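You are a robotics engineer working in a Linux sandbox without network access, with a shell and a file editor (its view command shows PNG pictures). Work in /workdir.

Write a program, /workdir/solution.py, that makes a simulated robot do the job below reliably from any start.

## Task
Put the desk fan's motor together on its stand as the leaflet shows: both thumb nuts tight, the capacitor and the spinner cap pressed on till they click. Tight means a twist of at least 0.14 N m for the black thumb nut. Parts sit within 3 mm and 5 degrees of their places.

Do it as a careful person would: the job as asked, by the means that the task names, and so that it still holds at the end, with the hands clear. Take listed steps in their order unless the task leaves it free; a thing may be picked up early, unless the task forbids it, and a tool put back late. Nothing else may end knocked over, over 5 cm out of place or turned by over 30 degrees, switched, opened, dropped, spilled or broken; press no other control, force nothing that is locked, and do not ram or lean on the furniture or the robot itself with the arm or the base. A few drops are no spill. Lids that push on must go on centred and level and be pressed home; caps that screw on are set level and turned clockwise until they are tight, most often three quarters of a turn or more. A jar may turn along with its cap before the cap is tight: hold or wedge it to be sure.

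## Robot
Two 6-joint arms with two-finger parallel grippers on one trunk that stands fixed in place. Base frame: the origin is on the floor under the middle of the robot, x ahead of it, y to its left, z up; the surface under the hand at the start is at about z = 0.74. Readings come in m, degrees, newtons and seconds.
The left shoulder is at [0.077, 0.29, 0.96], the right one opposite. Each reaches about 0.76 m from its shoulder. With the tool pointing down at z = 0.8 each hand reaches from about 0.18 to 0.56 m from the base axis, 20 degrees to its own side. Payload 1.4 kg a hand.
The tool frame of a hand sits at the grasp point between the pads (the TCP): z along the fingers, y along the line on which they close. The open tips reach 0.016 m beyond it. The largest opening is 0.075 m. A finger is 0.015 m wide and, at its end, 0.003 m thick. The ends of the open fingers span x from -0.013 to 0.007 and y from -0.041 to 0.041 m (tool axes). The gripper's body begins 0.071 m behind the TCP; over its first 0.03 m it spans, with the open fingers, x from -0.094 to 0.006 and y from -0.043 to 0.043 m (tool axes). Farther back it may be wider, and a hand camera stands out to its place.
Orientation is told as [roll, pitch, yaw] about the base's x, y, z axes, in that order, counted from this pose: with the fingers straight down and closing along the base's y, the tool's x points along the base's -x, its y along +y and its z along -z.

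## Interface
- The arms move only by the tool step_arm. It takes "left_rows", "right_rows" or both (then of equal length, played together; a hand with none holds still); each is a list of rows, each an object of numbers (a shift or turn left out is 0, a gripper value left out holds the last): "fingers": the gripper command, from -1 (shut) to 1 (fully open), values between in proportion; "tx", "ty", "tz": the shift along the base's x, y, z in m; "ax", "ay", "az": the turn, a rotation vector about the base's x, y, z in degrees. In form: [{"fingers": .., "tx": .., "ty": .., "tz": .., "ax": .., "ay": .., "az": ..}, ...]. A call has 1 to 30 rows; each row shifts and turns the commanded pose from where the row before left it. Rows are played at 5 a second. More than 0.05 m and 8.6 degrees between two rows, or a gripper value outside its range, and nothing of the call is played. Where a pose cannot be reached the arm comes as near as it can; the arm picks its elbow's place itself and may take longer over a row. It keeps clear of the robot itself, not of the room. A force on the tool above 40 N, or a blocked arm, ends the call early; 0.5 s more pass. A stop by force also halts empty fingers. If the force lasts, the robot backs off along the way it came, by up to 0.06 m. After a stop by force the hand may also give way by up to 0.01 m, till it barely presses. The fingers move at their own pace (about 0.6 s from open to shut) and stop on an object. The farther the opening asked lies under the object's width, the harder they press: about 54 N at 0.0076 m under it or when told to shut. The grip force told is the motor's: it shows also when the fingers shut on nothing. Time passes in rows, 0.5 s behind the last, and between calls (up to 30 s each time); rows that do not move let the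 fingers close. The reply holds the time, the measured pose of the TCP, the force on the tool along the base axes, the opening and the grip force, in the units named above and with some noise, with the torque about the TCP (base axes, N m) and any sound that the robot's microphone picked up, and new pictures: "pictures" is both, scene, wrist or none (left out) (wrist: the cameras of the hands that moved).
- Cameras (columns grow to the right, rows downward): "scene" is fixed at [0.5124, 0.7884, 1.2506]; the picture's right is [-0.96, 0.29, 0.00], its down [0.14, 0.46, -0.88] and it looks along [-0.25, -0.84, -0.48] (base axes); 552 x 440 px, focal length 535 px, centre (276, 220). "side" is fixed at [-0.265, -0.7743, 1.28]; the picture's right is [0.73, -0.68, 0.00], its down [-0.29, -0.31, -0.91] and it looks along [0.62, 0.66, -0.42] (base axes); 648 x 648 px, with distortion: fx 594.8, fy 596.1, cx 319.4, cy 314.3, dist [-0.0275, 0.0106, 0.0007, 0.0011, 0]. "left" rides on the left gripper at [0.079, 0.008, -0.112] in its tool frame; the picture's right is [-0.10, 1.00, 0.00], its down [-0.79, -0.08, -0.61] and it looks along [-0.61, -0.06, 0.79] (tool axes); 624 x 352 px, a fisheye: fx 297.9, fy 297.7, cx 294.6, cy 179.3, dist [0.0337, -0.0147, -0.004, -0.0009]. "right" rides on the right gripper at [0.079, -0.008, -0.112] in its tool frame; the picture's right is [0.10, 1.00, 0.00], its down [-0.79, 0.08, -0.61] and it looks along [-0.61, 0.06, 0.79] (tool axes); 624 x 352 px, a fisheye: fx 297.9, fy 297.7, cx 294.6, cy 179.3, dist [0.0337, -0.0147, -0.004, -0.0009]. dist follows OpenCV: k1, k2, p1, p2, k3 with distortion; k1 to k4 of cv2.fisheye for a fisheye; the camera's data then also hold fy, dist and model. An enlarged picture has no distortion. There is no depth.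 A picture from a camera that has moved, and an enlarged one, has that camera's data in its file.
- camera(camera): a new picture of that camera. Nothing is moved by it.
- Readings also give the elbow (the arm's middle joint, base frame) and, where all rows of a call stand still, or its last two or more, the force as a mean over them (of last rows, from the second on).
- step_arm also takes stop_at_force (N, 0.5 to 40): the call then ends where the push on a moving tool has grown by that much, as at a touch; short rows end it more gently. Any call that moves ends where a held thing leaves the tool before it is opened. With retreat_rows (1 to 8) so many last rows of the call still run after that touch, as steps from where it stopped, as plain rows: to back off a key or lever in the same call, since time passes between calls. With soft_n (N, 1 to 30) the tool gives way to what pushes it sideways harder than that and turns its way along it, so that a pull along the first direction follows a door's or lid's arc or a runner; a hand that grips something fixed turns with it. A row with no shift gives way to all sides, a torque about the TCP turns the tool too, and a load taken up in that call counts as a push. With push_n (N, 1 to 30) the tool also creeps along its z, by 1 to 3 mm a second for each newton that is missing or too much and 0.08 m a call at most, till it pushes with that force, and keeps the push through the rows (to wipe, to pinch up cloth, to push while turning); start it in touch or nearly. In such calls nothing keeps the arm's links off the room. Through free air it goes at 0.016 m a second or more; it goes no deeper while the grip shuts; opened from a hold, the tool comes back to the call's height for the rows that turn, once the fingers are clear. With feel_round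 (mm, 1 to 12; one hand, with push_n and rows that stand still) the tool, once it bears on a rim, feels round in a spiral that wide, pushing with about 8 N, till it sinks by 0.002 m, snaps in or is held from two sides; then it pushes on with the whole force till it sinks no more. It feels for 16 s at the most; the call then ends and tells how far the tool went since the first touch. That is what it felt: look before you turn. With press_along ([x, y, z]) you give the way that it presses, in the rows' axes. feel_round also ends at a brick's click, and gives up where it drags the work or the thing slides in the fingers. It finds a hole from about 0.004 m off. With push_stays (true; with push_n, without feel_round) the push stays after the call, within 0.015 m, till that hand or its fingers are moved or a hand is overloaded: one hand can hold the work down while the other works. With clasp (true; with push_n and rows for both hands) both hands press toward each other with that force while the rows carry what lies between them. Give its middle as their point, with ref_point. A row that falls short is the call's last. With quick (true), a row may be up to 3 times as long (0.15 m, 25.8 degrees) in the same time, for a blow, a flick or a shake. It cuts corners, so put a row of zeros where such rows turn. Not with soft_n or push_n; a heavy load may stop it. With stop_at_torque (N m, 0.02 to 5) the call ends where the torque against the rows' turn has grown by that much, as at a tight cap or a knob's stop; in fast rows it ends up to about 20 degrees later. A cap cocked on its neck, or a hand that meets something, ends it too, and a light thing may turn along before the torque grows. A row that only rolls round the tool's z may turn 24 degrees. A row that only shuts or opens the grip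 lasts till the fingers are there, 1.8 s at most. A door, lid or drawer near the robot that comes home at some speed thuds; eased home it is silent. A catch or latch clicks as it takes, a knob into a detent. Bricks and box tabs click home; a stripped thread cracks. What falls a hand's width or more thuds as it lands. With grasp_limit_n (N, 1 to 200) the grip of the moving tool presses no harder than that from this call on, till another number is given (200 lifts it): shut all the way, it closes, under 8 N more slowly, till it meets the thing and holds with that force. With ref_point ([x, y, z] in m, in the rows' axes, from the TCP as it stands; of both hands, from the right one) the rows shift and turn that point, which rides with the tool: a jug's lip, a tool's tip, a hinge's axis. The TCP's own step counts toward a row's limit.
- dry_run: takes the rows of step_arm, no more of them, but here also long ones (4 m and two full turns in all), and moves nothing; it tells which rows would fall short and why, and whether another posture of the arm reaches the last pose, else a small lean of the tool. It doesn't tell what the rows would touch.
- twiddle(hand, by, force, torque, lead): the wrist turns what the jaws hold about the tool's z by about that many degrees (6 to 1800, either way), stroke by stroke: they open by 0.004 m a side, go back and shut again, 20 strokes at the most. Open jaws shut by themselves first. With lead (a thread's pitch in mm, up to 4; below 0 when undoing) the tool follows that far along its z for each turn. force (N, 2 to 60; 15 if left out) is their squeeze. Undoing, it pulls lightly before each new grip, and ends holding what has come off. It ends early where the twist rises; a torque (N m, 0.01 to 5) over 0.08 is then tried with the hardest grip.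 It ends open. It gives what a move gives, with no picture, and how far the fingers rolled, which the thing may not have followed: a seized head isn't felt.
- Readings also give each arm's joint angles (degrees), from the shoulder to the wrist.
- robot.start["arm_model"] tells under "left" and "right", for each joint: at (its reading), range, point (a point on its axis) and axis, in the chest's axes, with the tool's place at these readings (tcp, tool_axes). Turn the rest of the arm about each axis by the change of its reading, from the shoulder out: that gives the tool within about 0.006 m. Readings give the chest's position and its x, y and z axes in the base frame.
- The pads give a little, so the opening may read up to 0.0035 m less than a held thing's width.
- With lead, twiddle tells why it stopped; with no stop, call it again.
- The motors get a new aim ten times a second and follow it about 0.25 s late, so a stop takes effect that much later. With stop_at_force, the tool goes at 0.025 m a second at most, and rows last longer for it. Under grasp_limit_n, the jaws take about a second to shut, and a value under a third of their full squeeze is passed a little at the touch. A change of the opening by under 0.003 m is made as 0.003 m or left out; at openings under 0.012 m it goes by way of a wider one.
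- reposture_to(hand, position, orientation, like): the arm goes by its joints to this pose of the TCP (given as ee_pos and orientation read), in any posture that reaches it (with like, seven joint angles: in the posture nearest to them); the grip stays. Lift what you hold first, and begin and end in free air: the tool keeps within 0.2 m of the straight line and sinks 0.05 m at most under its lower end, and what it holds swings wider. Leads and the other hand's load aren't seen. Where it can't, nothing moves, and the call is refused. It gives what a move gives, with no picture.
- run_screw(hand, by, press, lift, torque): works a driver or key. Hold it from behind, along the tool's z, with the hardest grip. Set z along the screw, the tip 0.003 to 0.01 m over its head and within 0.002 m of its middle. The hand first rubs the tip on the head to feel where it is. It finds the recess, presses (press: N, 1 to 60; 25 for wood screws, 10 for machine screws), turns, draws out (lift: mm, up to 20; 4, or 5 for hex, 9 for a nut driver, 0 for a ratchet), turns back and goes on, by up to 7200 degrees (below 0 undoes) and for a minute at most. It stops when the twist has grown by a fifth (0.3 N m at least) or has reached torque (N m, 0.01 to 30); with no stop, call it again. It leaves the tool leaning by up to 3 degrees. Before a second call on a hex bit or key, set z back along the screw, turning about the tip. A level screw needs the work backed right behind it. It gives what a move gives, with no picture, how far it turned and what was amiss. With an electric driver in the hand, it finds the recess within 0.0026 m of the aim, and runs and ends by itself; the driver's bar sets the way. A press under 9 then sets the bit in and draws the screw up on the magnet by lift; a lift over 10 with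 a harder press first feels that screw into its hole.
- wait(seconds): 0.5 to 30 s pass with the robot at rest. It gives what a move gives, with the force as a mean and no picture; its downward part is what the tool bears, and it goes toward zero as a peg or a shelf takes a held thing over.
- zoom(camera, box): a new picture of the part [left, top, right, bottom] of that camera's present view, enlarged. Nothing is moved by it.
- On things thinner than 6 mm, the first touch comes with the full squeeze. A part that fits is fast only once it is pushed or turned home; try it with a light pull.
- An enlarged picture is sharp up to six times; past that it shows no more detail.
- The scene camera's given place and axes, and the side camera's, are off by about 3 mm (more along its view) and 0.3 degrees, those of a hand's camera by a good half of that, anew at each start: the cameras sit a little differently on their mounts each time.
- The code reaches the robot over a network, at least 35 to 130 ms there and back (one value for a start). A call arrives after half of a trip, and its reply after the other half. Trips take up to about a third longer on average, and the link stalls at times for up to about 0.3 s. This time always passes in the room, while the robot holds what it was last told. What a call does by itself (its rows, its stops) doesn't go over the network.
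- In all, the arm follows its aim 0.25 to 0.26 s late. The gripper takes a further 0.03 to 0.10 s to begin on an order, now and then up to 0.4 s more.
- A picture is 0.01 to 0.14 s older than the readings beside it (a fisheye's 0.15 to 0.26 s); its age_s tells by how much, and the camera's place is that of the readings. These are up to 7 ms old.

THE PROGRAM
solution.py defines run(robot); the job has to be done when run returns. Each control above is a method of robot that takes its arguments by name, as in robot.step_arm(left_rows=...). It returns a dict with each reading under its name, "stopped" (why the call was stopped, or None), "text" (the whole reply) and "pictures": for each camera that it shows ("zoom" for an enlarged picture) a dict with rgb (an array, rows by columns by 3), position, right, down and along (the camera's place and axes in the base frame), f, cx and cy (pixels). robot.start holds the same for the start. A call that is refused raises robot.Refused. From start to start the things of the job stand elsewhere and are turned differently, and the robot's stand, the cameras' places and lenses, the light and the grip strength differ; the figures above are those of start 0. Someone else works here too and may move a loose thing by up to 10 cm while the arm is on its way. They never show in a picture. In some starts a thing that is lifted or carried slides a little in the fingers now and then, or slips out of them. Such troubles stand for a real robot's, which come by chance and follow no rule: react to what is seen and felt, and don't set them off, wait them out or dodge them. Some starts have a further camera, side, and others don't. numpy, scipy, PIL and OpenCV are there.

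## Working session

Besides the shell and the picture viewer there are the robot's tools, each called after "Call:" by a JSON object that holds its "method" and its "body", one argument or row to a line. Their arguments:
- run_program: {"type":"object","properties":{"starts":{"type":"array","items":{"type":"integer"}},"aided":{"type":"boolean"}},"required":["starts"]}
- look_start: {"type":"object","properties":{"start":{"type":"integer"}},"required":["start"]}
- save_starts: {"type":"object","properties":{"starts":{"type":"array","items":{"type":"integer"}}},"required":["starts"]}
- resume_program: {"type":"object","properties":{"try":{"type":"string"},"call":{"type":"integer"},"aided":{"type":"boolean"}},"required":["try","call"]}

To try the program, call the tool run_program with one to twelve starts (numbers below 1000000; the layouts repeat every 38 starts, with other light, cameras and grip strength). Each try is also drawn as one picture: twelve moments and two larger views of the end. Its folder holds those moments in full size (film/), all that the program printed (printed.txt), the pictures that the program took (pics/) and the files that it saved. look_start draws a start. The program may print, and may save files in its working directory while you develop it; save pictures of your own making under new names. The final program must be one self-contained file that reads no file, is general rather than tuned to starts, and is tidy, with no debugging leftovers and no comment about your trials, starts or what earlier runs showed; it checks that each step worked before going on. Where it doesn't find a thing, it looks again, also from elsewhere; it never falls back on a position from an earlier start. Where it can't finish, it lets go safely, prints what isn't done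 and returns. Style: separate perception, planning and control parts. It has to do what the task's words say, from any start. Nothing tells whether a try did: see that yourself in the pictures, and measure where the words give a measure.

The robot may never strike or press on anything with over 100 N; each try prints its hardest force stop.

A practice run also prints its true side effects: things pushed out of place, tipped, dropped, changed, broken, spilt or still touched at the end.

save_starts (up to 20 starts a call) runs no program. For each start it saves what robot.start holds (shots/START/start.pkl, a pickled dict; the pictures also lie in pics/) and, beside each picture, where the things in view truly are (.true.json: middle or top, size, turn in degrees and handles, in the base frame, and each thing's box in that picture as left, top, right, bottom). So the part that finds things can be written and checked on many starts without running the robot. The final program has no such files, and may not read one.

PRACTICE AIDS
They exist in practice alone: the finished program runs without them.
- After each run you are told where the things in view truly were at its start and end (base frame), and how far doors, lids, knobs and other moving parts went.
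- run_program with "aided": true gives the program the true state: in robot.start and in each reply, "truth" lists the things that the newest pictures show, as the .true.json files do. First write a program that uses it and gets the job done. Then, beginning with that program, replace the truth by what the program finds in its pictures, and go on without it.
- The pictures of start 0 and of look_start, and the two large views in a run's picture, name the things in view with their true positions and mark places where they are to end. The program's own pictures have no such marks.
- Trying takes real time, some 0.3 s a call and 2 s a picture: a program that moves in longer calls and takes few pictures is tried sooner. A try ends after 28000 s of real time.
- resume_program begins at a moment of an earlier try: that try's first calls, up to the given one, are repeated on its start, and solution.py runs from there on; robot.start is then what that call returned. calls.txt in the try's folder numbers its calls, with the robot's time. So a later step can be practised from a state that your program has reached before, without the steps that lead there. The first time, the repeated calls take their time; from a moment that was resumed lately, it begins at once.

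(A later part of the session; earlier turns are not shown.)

```bash
cd /workdir && cat src/50_plan.py
```

```text
# ======================================================================================
# Planning
# ======================================================================================

PAD_SPOTS = ((1, 10, 0.0), (1, 7, 0.1), (1, 12.5, 0.4), (3.7, 13, 1.2), (-2.5, 13, 1.2))
WIDEST = 0.075
HIGHEST = 0.985
APPROACH = 30 * MM
TRAVEL_MARGIN = 20 * MM
LEANS = {"seat": 33, "seat at a slant": 47}


def gaps(poses, bodies, obstacles, most, floor=TABLE):
    """For each tool pose: how far, up to most, the bodies on the tool are from the floor and the obstacles."""
    least = np.full(len(poses), most)
    for shape, local in bodies:
        T = poses @ local
        corners = carry(T, shape.hull)
        low, high = corners.min(1), corners.max(1)
        least = np.minimum(least, low[:, 2] - floor)
        for other, U, other_low, other_high in obstacles:
            near = np.flatnonzero(np.all((low < other_high + most) & (high > other_low - most), axis=1))
            relative = inverse(U) @ T[near]
            for solid, probes, X in ((other, shape.probes, relative), (shape, other.probes, inverse(relative))):
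                if len(near):
                    distances = solid.distance(carry(X, probes).reshape(-1, 3), most)
                    least[near] = np.minimum(least[near], distances.reshape(len(near), -1).min(1))
    return least


def boxed(bodies):
    """Obstacles, each with the box around it."""
    return [(shape, T, carry(T, shape.hull).min(0), carry(T, shape.hull).max(0)) for shape, T in bodies]


def bare_hand(gap):
    return [(hand_shape(gap), np.eye(4)), (CAMERA_BODY, np.eye(4))]


def loaded_hand(hand, gap):
    return bare_hand(gap) + ([(hand.load.shape, hand.load.local)] if hand.load else [])


def covers(body, point):
    """Whether the point lies within the box round a body, or just over it."""
    corners = carry(body[1], body[0].hull)
    return np.all(np.abs(point - np.clip(point, corners.min(0), corners.max(0))) < 3 * MM)


def drawn_out(T, distance):
    """The tool raised in such a way that the open fingers slide off what is between them."""
    across = T[:3, 1]
    return shifted(T, np.multiply.outer(distance, unit(UP - across * across[2])))


def steepness(T):
    """Degrees between the fingers and straight down."""
    return np.degrees(np.arccos(np.clip(-T[..., 2, 2], -1, 1)))


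def footprint(kind):
    """The radius that a thing takes up on the table."""
    return np.linalg.norm((kind.shape.hull - kind.middle)[:, :3 if kind.sides else 2], axis=1).max()


class Holds:
    """Ways to grip a thing: the tool's poses in its frame, by direction (rows) and by the place of the pads."""

    def __init__(self, poses, widths, costs):
        self.poses, self.widths, self.costs = np.array(poses), np.array(widths), np.array(costs)

    @staticmethod
    @functools.lru_cache(maxsize=None)
    def of(kind):
        """All holds on a kind, but for those that its symmetry gives."""
        leans = np.arange(-180, 180, 5)
        yaws = np.arange(0, 360 // kind.fold, 15 if kind.fold == 3 else 90) if kind.fold else [0]
        ways = [(way, kind.widths[int(yaw % 180 == 0)], kind.holds, 0.0) for yaw in yaws for way in tool_rotation(yaw, leans)]
        if kind.tumbles:
            ways += [(about((1, 0, 0), side) @ way, kind.widths[2], np.full_like(kind.holds, kind.middle[2]), 2.0)
                     for side in (90, -90) for way in tool_rotation(0, leans if kind.fold else [0])]
        spots = list(itertools.product(range(len(kind.holds)), PAD_SPOTS))
        return Holds([[pose(heights[rank] * UP - way @ (x, 0, z) * MM, way) for rank, (x, z, _) in spots]
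                      for way, _, heights, _ in ways], [width for _, width, _, _ in ways],
                     [[way[3] + 0.3 * rank + spot[2] for rank, spot in spots] for way in ways])


class Options:
    """The costs of the tool's poses for each hold (rows) at each place of a thing (columns).

    The room round a pose is slow to work out, so only the poses that promise most are probed.
    """

    def __init__(self, planner, hand, thing, holds, goal, rows=True):
        self.planner, self.holds, self.goal = planner, holds, goal
        poses = goal.places[None] @ holds.poses[:, :1]
        steep, askew = steepness(poses), np.abs(poses[..., 2, 1])
        usable = (steep < goal.steepest) & (askew < 0.45) & np.reshape(rows, (-1, 1))
        costs = np.full(usable.shape, np.inf)
        costs[usable] = (steep[usable] / 25) ** 2 + (askew[usable] / 0.2) ** 2 + np.maximum(
            planner.strain(hand, poses[usable]), 0.7 * planner.strain(hand, raised(poses[usable], goal.rise)))
        way, place = np.nonzero(np.isfinite(costs + goal.costs))
        ends = np.array([(5.5, 0, 16), (-3.3, 0, 16), (-94, 0, -70), (88, 0, -105)]) * MM
        heights = np.einsum("nj,nvkj->nvk", goal.places[place, 2, :3], carry(holds.poses, ends)[way]).min(2)
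        heights += (goal.places[:, 2, 3] - lowest(thing.shape, goal.places))[place, None]
        heights -= (askew[way, place] * (holds.widths[way] / 2 + 6 * MM))[:, None]
        low = np.where(heights > 1.2 * MM, 2 * np.maximum(1 - heights / (3.5 * MM), 0) ** 2, np.inf)
        self.costs = np.full((*holds.costs.shape, len(goal.places)), np.inf, np.float32)
        self.costs[way, :, place] = (costs + goal.costs)[way, place][:, None] + low
        self.costs = self.costs.reshape(-1, len(goal.places))
        self.openings = np.zeros(self.costs.shape, np.float32)
        self.boards = boxed([(board.shape, board.pose) for board in planner.world.boards])
        self.obstacles = planner.obstacles(*planner.world.boards, *([] if goal.taking else [thing]))

    def hoped(self):
        return self.costs.min(1)

    def known(self):
        return np.where(self.openings > 0, self.costs, np.inf)

    def probe(self, other_costs, scatter):
        """Works out the room at the poses that are cheapest together with the other costs of their holds."""
        totals = np.where(self.openings > 0, np.inf, self.costs + other_costs[:, None]).ravel()
        chosen = np.flatnonzero(np.isfinite(totals))
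        chosen = chosen[np.argsort(totals[chosen] + scatter * self.planner.random.normal(size=len(chosen)))[:60]]
        rows, columns = np.unravel_index(chosen, self.costs.shape)
        widths = self.holds.widths[rows // self.holds.costs.shape[1]]
        for width in np.unique(widths):
            at = rows[widths == width], columns[widths == width]
            poses = self.goal.places[at[1]] @ self.holds.poses.reshape(-1, 4, 4)[at[0]]
            clear = gaps(poses, bare_hand(width)[:1], self.boards, 2 * MM) > MM
            best = np.full(len(poses), np.inf)
            self.openings[at] = width
            for extra in (12 * MM, 7 * MM) if self.goal.taking else (6 * MM,):
                opening, open_to = min(width + extra, WIDEST), np.flatnonzero(clear & (best > 1))
                room = gaps(poses[open_to], bare_hand(opening), self.obstacles, 6 * MM, 0.0)
                room[gaps(poses[open_to], bare_hand(opening)[:1], self.boards, 2 * MM) < MM] = 0
                cost = np.where(room > 1.3 * MM, 4 * (1 - room / (6 * MM)) ** 2 + (extra == 7 * MM) / 2, np.inf)
                better = open_to[cost < best[open_to]]
                self.openings[at[0][better], at[1][better]] = opening
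                best[open_to] = np.minimum(best[open_to], cost)
            self.costs[at] += best

    def best(self, row):
        column = self.known()[row].argmin()
        return Reach(self.goal.places[column], self.holds.poses.reshape(-1, 4, 4)[row],
                     self.holds.widths[row // self.holds.costs.shape[1]], float(self.openings[row, column]))


class Goal:
    """Places for a thing, each with a cost. The tool comes down on them from rise above, no steeper than steepest."""

    def __init__(self, places, costs=0.0, steepest=56, rise=APPROACH, taking=False):
        self.places, self.costs = np.array(places).reshape(-1, 4, 4), costs
        self.steepest, self.rise, self.taking = steepest, rise, taking


class Reach:
    """A thing's place, the tool's pose in its frame, the width there and the opening of the fingers round it."""

    def __init__(self, place, hold, width, opening):
        self.place, self.hold, self.width, self.opening = place, hold, width, opening
        self.pose = place @ hold


class Planner:
    def __init__(self, world):
        self.world = world
        self.random = np.random.default_rng(0)

    def obstacles(self, *left_out):
        held = [hand.load for hand in self.world.hands]
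        return boxed(self.world.bodies(*left_out, *held) + self.world.fixtures + self.world.keep_out)

    def hands_for(self, point):
        """The hands: empty ones first, and of those the nearer."""
        return sorted(self.world.hands, key=lambda hand: (hand.load is not None, np.linalg.norm(hand.base - point)))

    def strain(self, hand, poses):
        """The cost of tool poses for the arm: infinite out of reach."""
        q = hand.model.solve(poses)
        slack = hand.chain.slack(q)
        with np.errstate(invalid="ignore"):
            cost = (np.maximum(12 - slack, 0) / 5) ** 2 + (q[..., 5] / 2.5) ** 2
        return np.where(slack > 2.5, cost, np.inf)

    # ---- paths

    def _lifted(self, hand, q, height):
        """A posture with the tool turned as at q but at this height, as little nearer to the base as need be."""
        T = hand.model.forward(q)
        inward = unit((hand.base - T[:3, 3]) * (1, 1, 0))
        options = hand.model.solve(shifted(T, max(height - T[2, 3], 0) * UP + np.outer(np.arange(0, 0.2, 0.01), inward)))
        options = options[hand.chain.slack(options) > 3]
        return options[0] if len(options) else q

    def _detours(self, hand, start, goal):
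        yield []
        for height in (0.83, 0.87, 0.91, 0.95):
            first, last = self._lifted(hand, start, height), self._lifted(hand, goal, height)
            yield [first, last]
            yield [first, np.r_[last[:5], first[5]], last]
            yield [first, np.r_[first[:5], last[5]], last]
        for _ in range(40):
            height = self.random.uniform(0.85, 0.97)
            first, last = self._lifted(hand, start, height), self._lifted(hand, goal, height)
            between = (first + last) / 2 + self.random.normal(size=6) * np.radians([10, 15, 15, 20, 10, 40])
            if hand.chain.slack(between) > 3:
                yield [first, between, last]

    def route(self, hand, goal, gap):
        """Postures that lead clear of everything to the goal, and the room at each; None if there are none."""
        bodies = loaded_hand(hand, gap)
        obstacles = self.obstacles() + boxed([b for other in self.world.hands if other is not hand for b in other.bodies()])
        best, best_spare = None, -0.4 * TRAVEL_MARGIN
        for vias in self._detours(hand, hand.q, goal):
            stops = [hand.q] + vias + [goal]
            legs = [np.linspace(a, b, 2 + int(np.abs(b - a).max() / np.radians(2.5)))[1:] for a, b in zip(stops, stops[1:])]
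            path = np.vstack([hand.q] + legs)
            slack = hand.chain.slack(path)
            if slack.min() < min(slack[0], slack[-1], 2) - 0.5:
                continue
            poses = hand.model.forward(path)
            room = gaps(poses, bodies, obstacles, 1.5 * TRAVEL_MARGIN)
            tips = carry(poses, [(0, 0, 0), (0.05, 0, 0)])
            way = np.r_[0, np.cumsum(np.linalg.norm(np.diff(tips, axis=0), axis=2).max(1))]
            ends = np.minimum(room[[0, -1]], 0.6 * room[[0, -1]])
            needed = np.minimum(np.minimum(ends[0] + 0.15 * way, ends[1] + 0.15 * (way[-1] - way)), TRAVEL_MARGIN)
            spare = (room - needed).min()
            if spare >= -1e-6:
                return path, room
            if spare > best_spare and np.all(room > 0.5 * needed):
                best, best_spare = (path, room), spare
        return best

    def above(self, hand, least):
        """The lowest pose of the tool, at least so far over the present one, that is clear; else the highest in reach."""
        distances = np.arange(0, 0.14, 5 * MM)
        poses = (raised if hand.load else drawn_out)(hand.pose, distances)
        within = np.logical_and.accumulate(hand.chain.slack(hand.model.solve(poses)) > 1)
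        clear = gaps(poses, loaded_hand(hand, hand.gap), self.obstacles(), 8 * MM) > 7 * MM
        good = np.flatnonzero(within & clear & (distances >= least))
        return poses[good[0] if len(good) else max(within.sum() - 1, 0)]

    # ---- views

    def view(self, hand, point, distance, shunned=(), facing=None):
        """A pose of the tool whose camera sees the point past the fingers, from about this distance, not along
        the shunned directions and, if facing is given, from that side or its opposite. None if there is none."""
        grid = np.meshgrid(np.arange(0, 360, 15), np.arange(-20, 41, 10), distance * np.array([0.85, 1, 1.2, 1.45]))
        yaws, leans, distances = (values.ravel() for values in grid)
        rotations = tool_rotation(yaws, leans)
        sights = rotations @ hand.mount[:3, :3] @ unit((0, -0.3, 1))
        eyes = point - sights * distances[:, None]
        poses = pose(eyes - rotations @ hand.mount[:3, 3], rotations)
        costs = self.strain(hand, poses) + 6 * (1 + sights[:, 2]) + (4 * np.log(distances / distance)) ** 2
        costs += np.nan_to_num(np.abs(hand.model.solve(poses) - hand.q).max(1)) / 3
        costs += 0.1 * self.random.normal(size=len(costs))
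        for sight in shunned:
            costs += 8 * np.exp((sights @ sight - 1) / 0.06)
        if facing is not None:
            costs += 25 * np.maximum(0.55 - np.abs(sights @ facing), 0)
        costs[poses[:, 2, 3] > HIGHEST] = np.inf
        obstacles, others = self.obstacles(), [body for body in self.world.bodies() if not covers(body, point)]
        for k in np.argsort(costs)[:min(np.isfinite(costs).sum(), 150)]:
            hidden = any(shape.blocks(carry(inverse(T), [point]), carry(inverse(T), eyes[k]))[0] for shape, T in others)
            if not hidden and gaps(poses[k:k + 1], loaded_hand(hand, hand.gap), obstacles, 0.02)[0] > 0.015:
                return poses[k]
        return None

    # ---- grasps

    def _cheapest(self, holds, tables):
        """The hold that is cheapest over all these options, as its cost and a reach for each; None if none is clear."""
        own = holds.costs.ravel()
        for trial in range(40):
            for k, table in enumerate(tables):
                costs = [other.known().min(1) for other in tables[:k]] + [other.hoped() for other in tables[k + 1:]]
                table.probe(own + sum(costs), 0.2 + 0.12 * trial)
            totals = own + sum(table.known().min(1) for table in tables)
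            if totals.min() <= (own + sum(table.hoped() for table in tables)).min() + 0.3 + 0.25 * trial:
                break
        row = totals.argmin()
        return (totals[row], *[table.best(row) for table in tables]) if np.isfinite(totals[row]) else None

    def transfer(self, hand, thing, goal):
        """The cost of the best way for a hand to take a thing to the goal, the grasp and the release; or None."""
        holds = Holds.of(thing.kind)
        take = Options(self, hand, thing, holds, Goal(thing.pose @ thing.kind.alike, taking=True))
        rows = np.isfinite(take.hoped()).reshape(holds.costs.shape).any(1)
        return self._cheapest(holds, [take, Options(self, hand, thing, holds, goal, rows)]) if rows.any() else None

    def release(self, hand, width, goal):
        """The best way to bring what the hand holds to the goal, or None."""
        holds = Holds([[inverse(hand.load.local)]], [width], [[0.0]])
        found = self._cheapest(holds, [Options(self, hand, hand.load, holds, goal)])
        return found and found[1]

    def next_move(self, thing, seat, short, purposes):
        """The hand and the grasp with which a part gets on, and the first of the purposes that can be served."""
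        for purpose, hand in itertools.product(purposes, self.hands_for(thing.centre)):
            if purpose in LEANS:
                goal = self.seat(thing, seat, LEANS[purpose], short)
            else:
                goal = self.set_down(hand, thing, purpose)
            found = goal and self.transfer(hand, thing, goal)
            if found:
                return hand, found[1], purpose
        return None

    # ---- goals

    def seat(self, thing, seat, steepest, short):
        """The thing on its seat, or short of it, any way round that will do."""
        kind = thing.kind
        ways = pose(rotation=turns(UP, np.radians(np.arange(0, 360, 10)))) if kind is BLADE else kind.alike
        return Goal(raised(self.world.stand.pose @ seat @ ways, short), 0.0, steepest, kind.mouth + 14 * MM - short)

    def spots(self, hand, thing, count=4):
        """Free points on the boards or between them at a good distance from the hand's base, with their costs."""
        world, radius = self.world, footprint(thing.kind)
        small, large = (board.centre for board in world.boards)
        points = np.array([(x, y, TABLE) for x in small[0] + np.arange(-0.13, 0.11, 0.012)
                           for y in np.arange(large[1] - 0.07, small[1] + 0.045, 0.012)])
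        costs = ((np.linalg.norm((points - hand.base)[:, :2], axis=1) - 0.36) / 0.04) ** 2
        for board in world.boards:
            outside = (np.abs(carry(inverse(board.pose), points)) - board.shape.hull.max(0))[:, :2].max(1)
            costs[np.abs(outside) < min(radius, 0.03) + 10 * MM] = np.inf
            points[outside < 0, 2] = BOARD_TOP
        for other in [world.stand] + world.loose_parts(thing):
            room = np.linalg.norm((points - other.centre)[:, :2], axis=1) - radius - footprint(other.kind)
            costs += np.where(room > 15 * MM, (8 if other.kind.mouth < 20 * MM else 12) * np.maximum(1 - room / 0.07, 0) ** 2, np.inf)
        found = []
        while len(found) < count and np.isfinite(costs.min()):
            found.append((points[costs.argmin()], costs.min()))
            costs[np.linalg.norm(points - found[-1][0], axis=1) < 0.05] = np.inf
        return found

    def set_down(self, hand, thing, how):
        """A part on a free spot: on its foot, or so near to it that it drops on it; on its side; or as it is."""
        kind = thing.kind
        if how == "as it is":
            ways = [(thing.pose[:3, :3], 0.0)]
        elif how == "on its side":
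            ways = [(about((0, 1, 0), side * degrees), cost) for side in (1, -1) for degrees, cost in ((90, 0), (103, 3))
                    if kind.sides]
        elif kind.tumbles:
            axes = [(0, 1, 0), (1, 0, 0)][:1 + bool(kind.fold)]
            ways = [(about(axis, degrees), (degrees / 9) ** 2) for axis in axes for degrees in (0, 8, -8, 16, -16)]
        else:
            ways = [(np.eye(3), 0.0)] * (kind is not ROTOR)
        places, costs = [], []
        for (point, spot_cost), (way, way_cost), yaw in itertools.product(self.spots(hand, thing), ways, range(0, 360, 20)):
            T = pose(point - yawed(yaw) @ way @ kind.middle, yawed(yaw) @ way)
            places.append(raised(T, point[2] - lowest(kind.shape, T)))
            away = T[:3, 2] @ unit((point - hand.base) * (1, 1, 0))
            costs.append(spot_cost + way_cost + (3 * abs(away) + 5 * max(away, 0)) * (how == "on its side"))
        return Goal(places, np.array(costs)) if places else None

    def site_cost(self, T):
        """How awkward it is to work on the stand at these poses."""
        left, right = self.world.hands

        def beyond(hand, seat):
            span = np.linalg.norm((carry(T, seat[:3, 3]) - hand.base)[..., :2], axis=-1)
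            return (np.maximum(span - 0.42, 0) / 0.035) ** 2 + (np.maximum(0.28 - span, 0) / 0.03) ** 2

        costs = 1.5 * beyond(left, CAP.seats[0]) + beyond(right, SHELL.seats[0]) + 0.5 * beyond(left, CAPACITOR.seats[0])
        for seat in NUT.seats:
            costs += 0.2 * beyond(left, seat) + 0.5 * np.minimum(beyond(left, seat), beyond(right, seat))
        for part in self.world.loose_parts():
            room = np.linalg.norm((carry(T, STAND.middle) - part.centre)[..., :2], axis=-1) - footprint(part.kind)
            costs += 4 * np.maximum(1 - (room - 0.07) / 0.06, 0) ** 2
        return costs

    def sites(self):
        """The stand at the better places to which it can be slid; None if it stands well enough."""
        world, here = self.world, self.world.stand.pose
        yaw, near = heading(here[:3, 0]), world.workplace[0, 0] + 0.035
        places = np.array([pose((x, y, TABLE), yawed(yaw + by)) for x in near + np.arange(0.055, 0.24, 0.015)
                           for y in np.arange(-0.09, 0.1, 0.015) for by in range(-75, 76, 15)])
        places = places[carry(places, STAND.shape.hull)[..., 0].min(1) > near]
        twists = np.array([twist_between(here, T) for T in places])
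        costs = self.site_cost(places) + 1.0 + np.linalg.norm(twists[:, :3], axis=1) / 0.15 + (twists[:, 5] / 1.0) ** 2
        obstacles, plate, found = self.obstacles(world.stand), [(STAND.shape, np.eye(4))], []
        needed = np.minimum(gaps(here[None], plate, obstacles, 0.02, 0.0) + np.linspace(-MM, 0.02, 7), 15 * MM)
        for k in np.argsort(costs)[:min(np.sum(costs < self.site_cost(here)), 200)]:
            way = np.array([nudged(here, share * twists[k]) for share in np.linspace(0, 1, 7)])
            if len(found) < 25 and np.all(gaps(way, plate, obstacles, 0.02, 0.0) >= needed):
                found.append(k)
        return Goal(places[found], 3 * costs[found], 40) if found else None

    def stroke(self, hand, nut, seat, opening):
        """The best clockwise turn round a nut, long, clear and in easy reach: its cost, the tool's pose on the
        stand at its beginning, and its degrees."""
        stand, arcs = self.world.stand.pose, [(np.inf, None, 0)]
        obstacles = self.obstacles(nut, *self.world.of_kind(SHELL))
        for lean in (0, 12, 24):
            rotations = tool_rotation(np.arange(360, -360, -7.5), lean)
            poses = pose(carry(stand @ seat, 8.5 * MM * UP) - rotations @ PAD, rotations)
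            room = np.tile(gaps(poses[:48], bare_hand(opening), obstacles, 6 * MM), 2)
            strain = np.maximum(self.strain(hand, poses), self.strain(hand, raised(poses, APPROACH + 5 * MM)))
            costs = np.where(room > 2.5 * MM, strain + 3 * (1 - room / (6 * MM)) ** 2 + (lean / 15) ** 2, np.inf)
            with np.errstate(invalid="ignore"):
                smooth = np.abs(np.diff(hand.model.solve(poses), axis=0)).max(1) < 0.4
            arcs += [(costs[k:k + count].max() + 100 / count, inverse(stand) @ poses[k], 7.5 * (count - 1))
                     for k in range(48) for count in range(5, 21) if smooth[k:k + count - 1].all()]
        return min(arcs, key=lambda arc: arc[0])
```

```bash
cd /workdir && cat src/60_arm.py src/65_seat.py
```

```text
# ======================================================================================
# Control
# ======================================================================================

STIFFNESS = np.array([80.0, 80.0, 80.0, 10.0, 10.0, 10.0])
STICKING = np.radians([0.19, 0.6, 0.33, 0.15, 0.26, 0.2])
HAIR, SCATTER = np.radians(0.06), np.radians(0.2)
LONGEST_ROW, WIDEST_TURN = 0.045, np.radians(7.8)


class Blocked(Setback):
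    """An arm could not go where it was sent."""


class Arm:
    """Moves one arm. Its joints are springs (N m a radian) that stick, so the aim is kept ahead of each
    joint by what it sticks and by what it gives under the load. The aim itself cannot be read: it is
    reckoned from the rows and put right by how far the joints miss their goals in free air."""

    def __init__(self, robot, hand, planner):
        self.robot, self.hand, self.planner = robot, hand, planner
        self.aim, self.aim_doubt = hand.q.copy(), np.full(6, SCATTER ** 2)
        self.sticking = STICKING.copy()
        self.opening, self.gripping = WIDEST, False
        self.heard, self.moment = "", np.zeros(3)

    def take(self, reply, passed=()):
        """Takes in the readings of a reply; passed are the postures on the way there."""
        hand = self.hand
        q = hand.chain.solve(read_pose(reply, hand.side))
        for motion in np.diff([hand.q, *passed, q], axis=0):
            hand.model.follow(motion)
        hand.q, hand.gap, self.moment = q, reply[hand.side + "_finger_gap"], np.array(reply[hand.side + "_moment"])
        self.heard += "".join(line for line in reply["text"].splitlines() if line.startswith("heard"))
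        return reply

    def lose_aim(self):
        self.aim, self.aim_doubt = self.hand.q.copy(), np.full(6, np.radians(1) ** 2)

    def step(self, rows, passed=(), **options):
        return self.take(self.robot.step_arm(**{self.hand.side + "_rows": rows}, **options), passed)

    def _send(self, aims, passed=(), opening=None, quick=False):
        """Takes the aim through these postures, one a row."""
        poses, rows = self.hand.chain.forward(np.vstack([self.aim, *aims])), []
        for twist in map(twist_between, poses, poses[1:]):
            size = max(np.linalg.norm(twist[:3]) / 0.049, np.linalg.norm(twist[3:]) / np.radians(8.5))
            count = 1 + int(size / (3 if quick else 1))
            values = np.r_[twist[:3], np.degrees(twist[3:])] / count
            rows += [dict(zip(("tx", "ty", "tz", "ax", "ay", "az"), values.tolist())) for _ in range(count)]
        rows.append({})
        if opening is not None:
            self.opening, rows[0]["fingers"] = opening, 2 * opening / WIDEST - 1
        for first in range(0, len(rows), 30):
            reply = self.step(rows[first:first + 30], passed[first:first + 30][:-2], **({"quick": True} if quick else {}))
            if reply["stopped"] or "out of reach" in reply["text"]:
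                self.lose_aim()
                raise Blocked("the arm was stopped")
        self.aim = aims[-1].copy()

    def _give(self, q, push=0.0):
        """How far the joints give when the tool bears its load and pushes: by a force, or so many newtons down."""
        load = self.hand.load
        T, points, axes = self.hand.chain.frames(q)
        point = carry(T @ load.local, load.shape.centre * UP) if load else carry(T, (0, 0, 0.016))
        force = (load.kind.weight if load else 0) * UP + (push if np.ndim(push) else -push * UP)
        return np.cross(axes, point - points) @ force / STIFFNESS

    def play(self, postures, opening=None, push=None, quick=False):
        """Goes through the postures, one a row; with a push (N, downward), it may be in touch."""
        hand = self.hand
        at, way, aims = hand.q, np.zeros(6), []
        for q in postures:
            moves = np.abs(q - at) > HAIR
            way, at = np.where(moves, np.sign(q - at), way), np.where(moves, q, at)
            aims.append(q + way * self.sticking + self._give(q, 0 if push is None else push))
            aims[-1][0] += abs(way[0]) * (way[0] * hand.model.BACKLASH - hand.model.trail)
        goal = aims[-1] - way * self.sticking - self._give(postures[-1])
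        self._send(aims, postures if len(postures) > 4 else (), opening, quick)
        if push is None:
            miss = goal - hand.q
            gain = np.maximum(self.aim_doubt / (self.aim_doubt + SCATTER ** 2), 1 - 2 * SCATTER / (np.abs(miss) + 1e-9))
            self.aim -= gain * miss
            self.aim_doubt = self.aim_doubt * (1 - np.abs(way) * gain) + (SCATTER / 5) ** 2
            self.sticking = np.clip(self.sticking + 0.05 * way * np.clip(miss, -SCATTER, SCATTER), 0.7 * STICKING, 1.4 * STICKING)

    def postures(self, poses):
        postures = self.hand.model.solve(np.asarray(poses))
        if np.any(self.hand.chain.slack(postures) < 0):
            raise Blocked("out of reach")
        return postures

    def glide(self, T, step=10 * MM, **options):
        """Goes along the straight line to a pose of the tool."""
        start = self.hand.pose
        twist = twist_between(start, T)
        count = 1 + int(max(np.linalg.norm(twist[:3]) / step, np.linalg.norm(twist[3:]) / np.radians(4)))
        self.play(self.postures([nudged(start, twist * k / count) for k in range(1, count + 1)]), **options)

    def settle(self, T, tolerance, point=(0, 0, 0.01), tries=4):
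        """Corrects until the point (in the tool's frame) is where the pose T would have it."""
        for _ in range(tries):
            if np.linalg.norm((carry(self.hand.pose, point) - carry(T, point)) * (1, 1, 0.7)) < tolerance:
                break
            self.glide(T)

    def travel(self, T, opening=None):
        """Goes to a pose of the tool on a way that is clear of everything."""
        hand = self.hand
        route = self.planner.route(hand, self.postures(T), max(hand.gap, opening or 0))
        if not route:
            raise Blocked("no clear way")
        path, room = route
        poses = hand.chain.forward(path)
        twists = np.array(list(map(twist_between, poses, poses[1:])))
        pace = np.clip(0.2 + room[1:] / (1.5 * TRAVEL_MARGIN), 0.25, 1)
        rows = np.maximum(np.linalg.norm(twists[:, :3], axis=1) / LONGEST_ROW,
                          np.linalg.norm(twists[:, 3:], axis=1) / WIDEST_TURN) / pace
        clock = np.r_[0, np.cumsum(rows + 1e-6)]
        ticks = np.linspace(0, max(clock[-1] - 0.3, 0), 1 + int(np.ceil(clock[-1])))[1:].tolist() + [clock[-1]]
        self.play(np.array([np.interp(ticks, clock, joint) for joint in path.T]).T, opening)

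    def rise(self, least=APPROACH):
        """Goes straight up till the hand and its load are clear of everything."""
        self.glide(self.planner.above(self.hand, least), 15 * MM)

    def haul(self, T):
        """Slides what the hand grips over the table to the tool's pose T, pulling the harder the more it stays behind."""
        start, force = self.hand.pose, np.zeros(3)
        twist = twist_between(start, T)
        count = 1 + int(max(np.linalg.norm(twist[:3]) / (20 * MM), np.linalg.norm(twist[3:]) / np.radians(15)))
        for share in [*np.arange(1, count + 1) / count, 1]:
            goal = nudged(start, share * twist)
            self.glide(goal, push=force)
            force += (goal - self.hand.pose)[:3, 3] * (1, 1, 0) / (10 * MM)
            if np.linalg.norm(force) > 14:
                raise Blocked("it does not slide")

    def press(self, q, newtons):
        """Pushes straight down from the posture q, by 3 N more with each row."""
        aim = q + self._give(q, newtons)
        count = 1 + int(np.abs(aim - self.aim).max() / np.abs(self._give(q, 3) - self._give(q)).max())
        self._send(np.linspace(self.aim, aim, count + 1)[1:])

    def relax(self):
        """Takes the aim back to where the arm is, so that it neither bears nor presses."""
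        self._send(np.linspace(self.aim, self.hand.q, 2 + int(np.abs(self.aim - self.hand.q).max() / 0.04))[1:])

    def open(self, opening):
        self.opening, self.gripping = opening, False
        self.step([{"fingers": 2 * opening / WIDEST - 1}])

    def shut(self, newtons):
        self.gripping = True
        self.step([{"fingers": -1.0}], grasp_limit_n=newtons)


class Crew:
    """The two arms, of which one works while the other keeps out of the way."""

    def __init__(self, robot, planner):
        self.planner, self.parked = planner, set()
        self.arms = [Arm(robot, hand, planner) for hand in planner.world.hands]

    def arm_of(self, hand):
        return next((arm for arm in self.arms if arm.hand is hand), None)

    def park(self, arm):
        if arm not in self.parked:
            side = np.sign(arm.hand.base[1])
            arm.travel(pose((0.27, 0.44 * side, 0.97), tool_rotation(20 * side)))
            self.parked.add(arm)

    def use(self, hand):
        """The arm of this hand, with the other one out of its way."""
        for arm in self.arms:
            if arm.hand is not hand:
                self.park(arm)
        self.parked.discard(self.arm_of(hand))
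        return self.arm_of(hand)

    def gaze(self, point, distance, sights, shunned=(), facing=None):
        """Turns a hand's camera to the point from another side than the sights so far, to which it adds the new one.

        Gives that hand, or None."""
        for hand in self.planner.hands_for(point):
            T = self.planner.view(hand, point, distance, [*sights, *shunned], facing)
            if T is not None:
                self.use(hand).travel(T)
                sights.append(unit(point - (hand.pose @ hand.mount)[:3, 3]))
                return hand
        return None
class Seating:
    """Brings the part in a hand down to its seat on the stand, or to so far short of it."""

    def __init__(self, arm, eyes, placed, short, guide):
        """placed is the part's pose on the stand; the guide is the part, if any, onto which it goes first."""
        self.arm, self.eyes, self.placed, self.short, self.guide = arm, eyes, placed, short, guide
        self.world, self.stand, self.hand, self.thing = eyes.world, eyes.world.stand, arm.hand, arm.hand.load
        self.mouth = self.thing.kind.mouth

    def goal(self, height):
        """The tool's pose with the part at this height over its seat."""
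        T = raised(self.placed, height)
        if self.guide:
            origin, axis = self.guide.local[:3, 3], self.guide.local[:3, 2]
            level = carry(self.guide.local, self.guide.shape.hull)[:, 2].max()
            aside = (origin + axis * (level - origin[2]) / axis[2]) * (1, 1, 0)
            T = shifted(T, aside * np.clip(2 * height / self.mouth - 0.5, 0, 1))
        return self.stand.pose @ T @ inverse(self.thing.local)

    def height(self):
        return (carry(inverse(self.stand.pose), self.thing.centre) - carry(self.placed, self.thing.kind.middle))[2]

    def look(self):
        self.eyes.watch_load(self.hand)
        self.eyes.watch_stand(self.hand)
        if self.guide:
            self.world.loosen(self.guide, doubt_of(0.3 * MM, 0.7, 3))
            self.eyes.measure(self.hand, self.guide)

    def stir(self, widest, rocking):
        """Rubs the part lightly round on what it has met, in a spiral, and rocks it by so many degrees."""
        height, steps = self.height() - 0.5 * MM, np.arange(27)
        T, pivot = self.goal(height), carry(self.stand.pose @ raised(self.placed, height), self.thing.kind.middle)
        spiral = np.linspace(0.2, 1, 27) * widest * np.exp(1j * (0.8 * steps + self.eyes.random.uniform(0, 7)))
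        cone = np.radians(rocking) * np.minimum(np.minimum(steps + 1, 26 - steps) / 3, 1) * np.exp(0.55j * steps)
        poses = [shifted(turned_about(T, pivot, turn((b.real, b.imag, 0))), (a.real, a.imag, 0)) for a, b in zip(spiral, cone)]
        self.arm.play(self.arm.postures([*poses, raised(T, -1.5 * MM)]), push=0.9)

    def sink(self):
        """Lowers the part as far as it is to go; tells whether it got there."""
        while self.height() > self.short + 2 * MM:
            before = self.height()
            step = (4 if before > self.mouth - 4 * MM else 14) * MM
            target = max(min(before - step, self.mouth - 2.5 * MM), self.short - MM)
            self.arm.glide(self.goal(target), 6 * MM, push=1.0)
            if self.height() > max(target + 0.25 * (before - target - 5 * MM), self.short) + 2 * MM:
                before = self.height()
                self.stir(*((4.4 * MM, 0) if before > self.mouth - 4 * MM else (1.5 * MM, 4)))
                if self.height() > max(before - 1.5 * MM, self.short + 2 * MM):
                    return False
        return True

    def enter(self, attempt):
        """Goes in from just over the mouth; tells whether the part is home."""
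        self.arm.glide(self.goal(self.mouth + 3 * MM), 6 * MM)
        self.arm.settle(self.goal(self.mouth + 3 * MM), 1.1 * MM, self.thing.local[:3, 3], 3)
        return self.sink()

    def run(self):
        """Tells whether the part has gone on."""
        self.arm.travel(self.goal(self.mouth + 14 * MM))
        for attempt in range(8):
            if attempt % 2 == 0 or self.hand.gap < self.hand.width - 5 * MM:
                self.look()
            if self.enter(attempt):
                return True
            self.arm.glide(self.goal(self.mouth + 8 * MM), 6 * MM, push=0.0)
        return False


class Snapping(Seating):
    """Sets a part on and presses it till it clicks."""

    def press(self):
        q = self.arm.postures(self.goal(self.height()))
        self.arm.heard = ""
        for newtons in (6, 11, 15, 19, 23, 27, 32):
            self.arm.press(q, newtons)
            if "snap" in self.arm.heard or "click" in self.arm.heard:
                return True
        self.arm.relax()
        return False

    def enter(self, attempt):
        return super().enter(attempt) and self.press()


class Clipping(Snapping):
    """Tips the capacitor into its clip, one corner first, draws it against two walls and sets it upright there."""

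    DOWN = ((10, 2, 2, 1, 1), (8, 2, 2, 1, 1), (6, 2, 2, 1, 1))
    UPRIGHT = ((6.5, 0, 0, 1, 1), (6.5, -2, -2, 1, 1), (6, -2, -2, 1, 1), (6, -2, -2, 1, 0.6), (6, -2, -2, 1, 0.3),
               (6, -2, -1.5, 1, 0), (5, -2, -1, 0.7, 0), (5, -2, -1, 0.4, 0), (4, -2, -1, 0.2, 0), (4, -1.5, -1, 0, 0))

    def tipped(self, corner, steps):
        """The tool's poses for steps of height, x and y (mm) and the shares of the leans toward x and y."""
        (sx, sy), axes, poses = corner, self.stand.pose[:3, :3], []
        for height, x, y, lean_x, lean_y in steps:
            foot = carry(self.stand.pose, self.placed[:3, 3] + height * MM * UP)
            lean = turn(axes @ np.radians([5 * sy * lean_y, -10 * sx * lean_x, 0]))
            poses.append(shifted(turned_about(self.goal(height * MM), foot, lean), axes @ (sx * x, sy * y, 0) * MM))
        return np.array(poses)

    def corners(self):
        """The corners of the clip into which the hand has room to tip the capacitor; the best first."""
        planner, costs = self.arm.planner, {}
        for corner in itertools.product((1, -1), repeat=2):
            poses = self.tipped(corner, self.DOWN + self.UPRIGHT)
            room = gaps(poses, bare_hand(self.hand.gap), planner.obstacles(), 5 * MM).min()
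            costs[corner] = planner.strain(self.hand, poses).max() / 10 - room / MM
        return [corner for corner in sorted(costs, key=costs.get) if costs[corner] < 0]

    def enter(self, attempt):
        arm, corners = self.arm, self.corners()
        if not corners:
            return super().enter(attempt)
        corner = corners[attempt % len(corners)]
        over = self.tipped(corner, [(13, 2, 2, 1, 1)])[0]
        arm.glide(over, 4 * MM)
        arm.settle(over, 1.2 * MM, self.thing.local[:3, 3], 2)
        arm.play(arm.postures(self.tipped(corner, self.DOWN)), push=0.8)
        pull = self.stand.pose[:3, :3] @ (-1.2 * corner[0], -1.0 * corner[1], -1.5)
        arm.play(arm.postures(self.tipped(corner, self.UPRIGHT)), push=pull)
        arm.glide(self.goal(2 * MM), 3 * MM, push=2.5)
        return self.height() < (5.5 + 0.4 * attempt) * MM and self.press()


class Screwing:
    """Runs a thumb nut down its stud with light strokes, and then tightens it with a firm grip."""

    OPENING, PITCH, START = 28 * MM, 0.8 * MM, 5 * MM
    TIGHT, ENOUGH = 0.24, 0.19

    def __init__(self, arm, eyes, nut, seat, first, degrees):
        """A stroke begins at the tool's pose first, on the stand, and turns by these degrees."""
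        self.arm, self.eyes, self.nut, self.seat, self.first, self.degrees = arm, eyes, nut, seat, first, degrees
        self.world, self.hand = eyes.world, arm.hand

    def height(self):
        return (self.nut.local - self.seat)[2, 3]

    def arc(self, step):
        """The tool's poses along a stroke, about so many degrees apart."""
        rotations = turns(UP, -np.radians(np.linspace(0, self.degrees, 1 + round(self.degrees / step))))
        return self.world.stand.pose @ raised(turned_about(self.first, self.seat[:3, 3], rotations), self.height())

    def look(self):
        self.eyes.watch_stand(self.hand)
        self.world.loosen(self.nut, doubt_of((0.1 * MM, 0.1 * MM, 0.7 * MM), 0.5))
        return self.eyes.measure(self.hand, self.nut)

    def grip(self, newtons):
        self.arm.shut(newtons)
        if not NUT.widths[0] - 5 * MM < self.hand.gap < NUT.widths[0] + 3 * MM:
            raise Setback("the fingers have missed the nut")

    def go_back(self, arc):
        self.arm.open(self.OPENING)
        self.arm.play(self.arm.postures(arc[-2::-1]), quick=True)

    def run_down(self, depth):
        """Turns the nut by so much of its thread; once it is down, the fingers slip on it."""
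        advance = self.PITCH * self.degrees / 360
        for _ in range(int(np.ceil(depth / advance))):
            self.grip(15)
            self.arm.play(self.arm.postures(self.arc(12)[1:]), push=0.7, quick=True)
            self.nut.local = raised(self.nut.local, -np.clip(self.height(), 0, advance))
            self.go_back(self.arc(15))

    def tighten(self):
        """Turns by small steps till the nut bears the torque; gives the greatest one that it has borne."""
        arm, most = self.arm, 0.0
        for stroke in range(5):
            self.grip(200)
            arc = self.arc(6)
            for k in range(1, len(arc) - stroke % 3):
                arm.glide(arc[k], push=0.3)
                wound_up = STIFFNESS[5] * (abs(arm.aim[5] - self.hand.q[5]) - 2 * STICKING[5])
                most = max(most, min(arm.moment[2], wound_up))
                if most >= self.TIGHT:
                    break
            arm.relax()
            if most >= (self.TIGHT if stroke < 2 else self.ENOUGH):
                break
            self.go_back(arc[:k + 1])
        arm.open(self.OPENING)
        return most

    def run(self):
        """Tells whether the nut is tight."""
        arm = self.arm
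        arm.travel(raised(self.arc(15)[0], APPROACH), self.OPENING)
        self.look()
        arm.glide(self.arc(15)[0], 6 * MM)
        for _ in range(8):
            arm.settle(self.arc(15)[0], 1.0 * MM)
            depth = max(self.height(), 0) + 0.5 * MM
            self.run_down(min(depth, 1.8 * MM))
            if depth < 1.8 * MM:
                return self.tighten() >= self.ENOUGH
            self.look()
        return False
```

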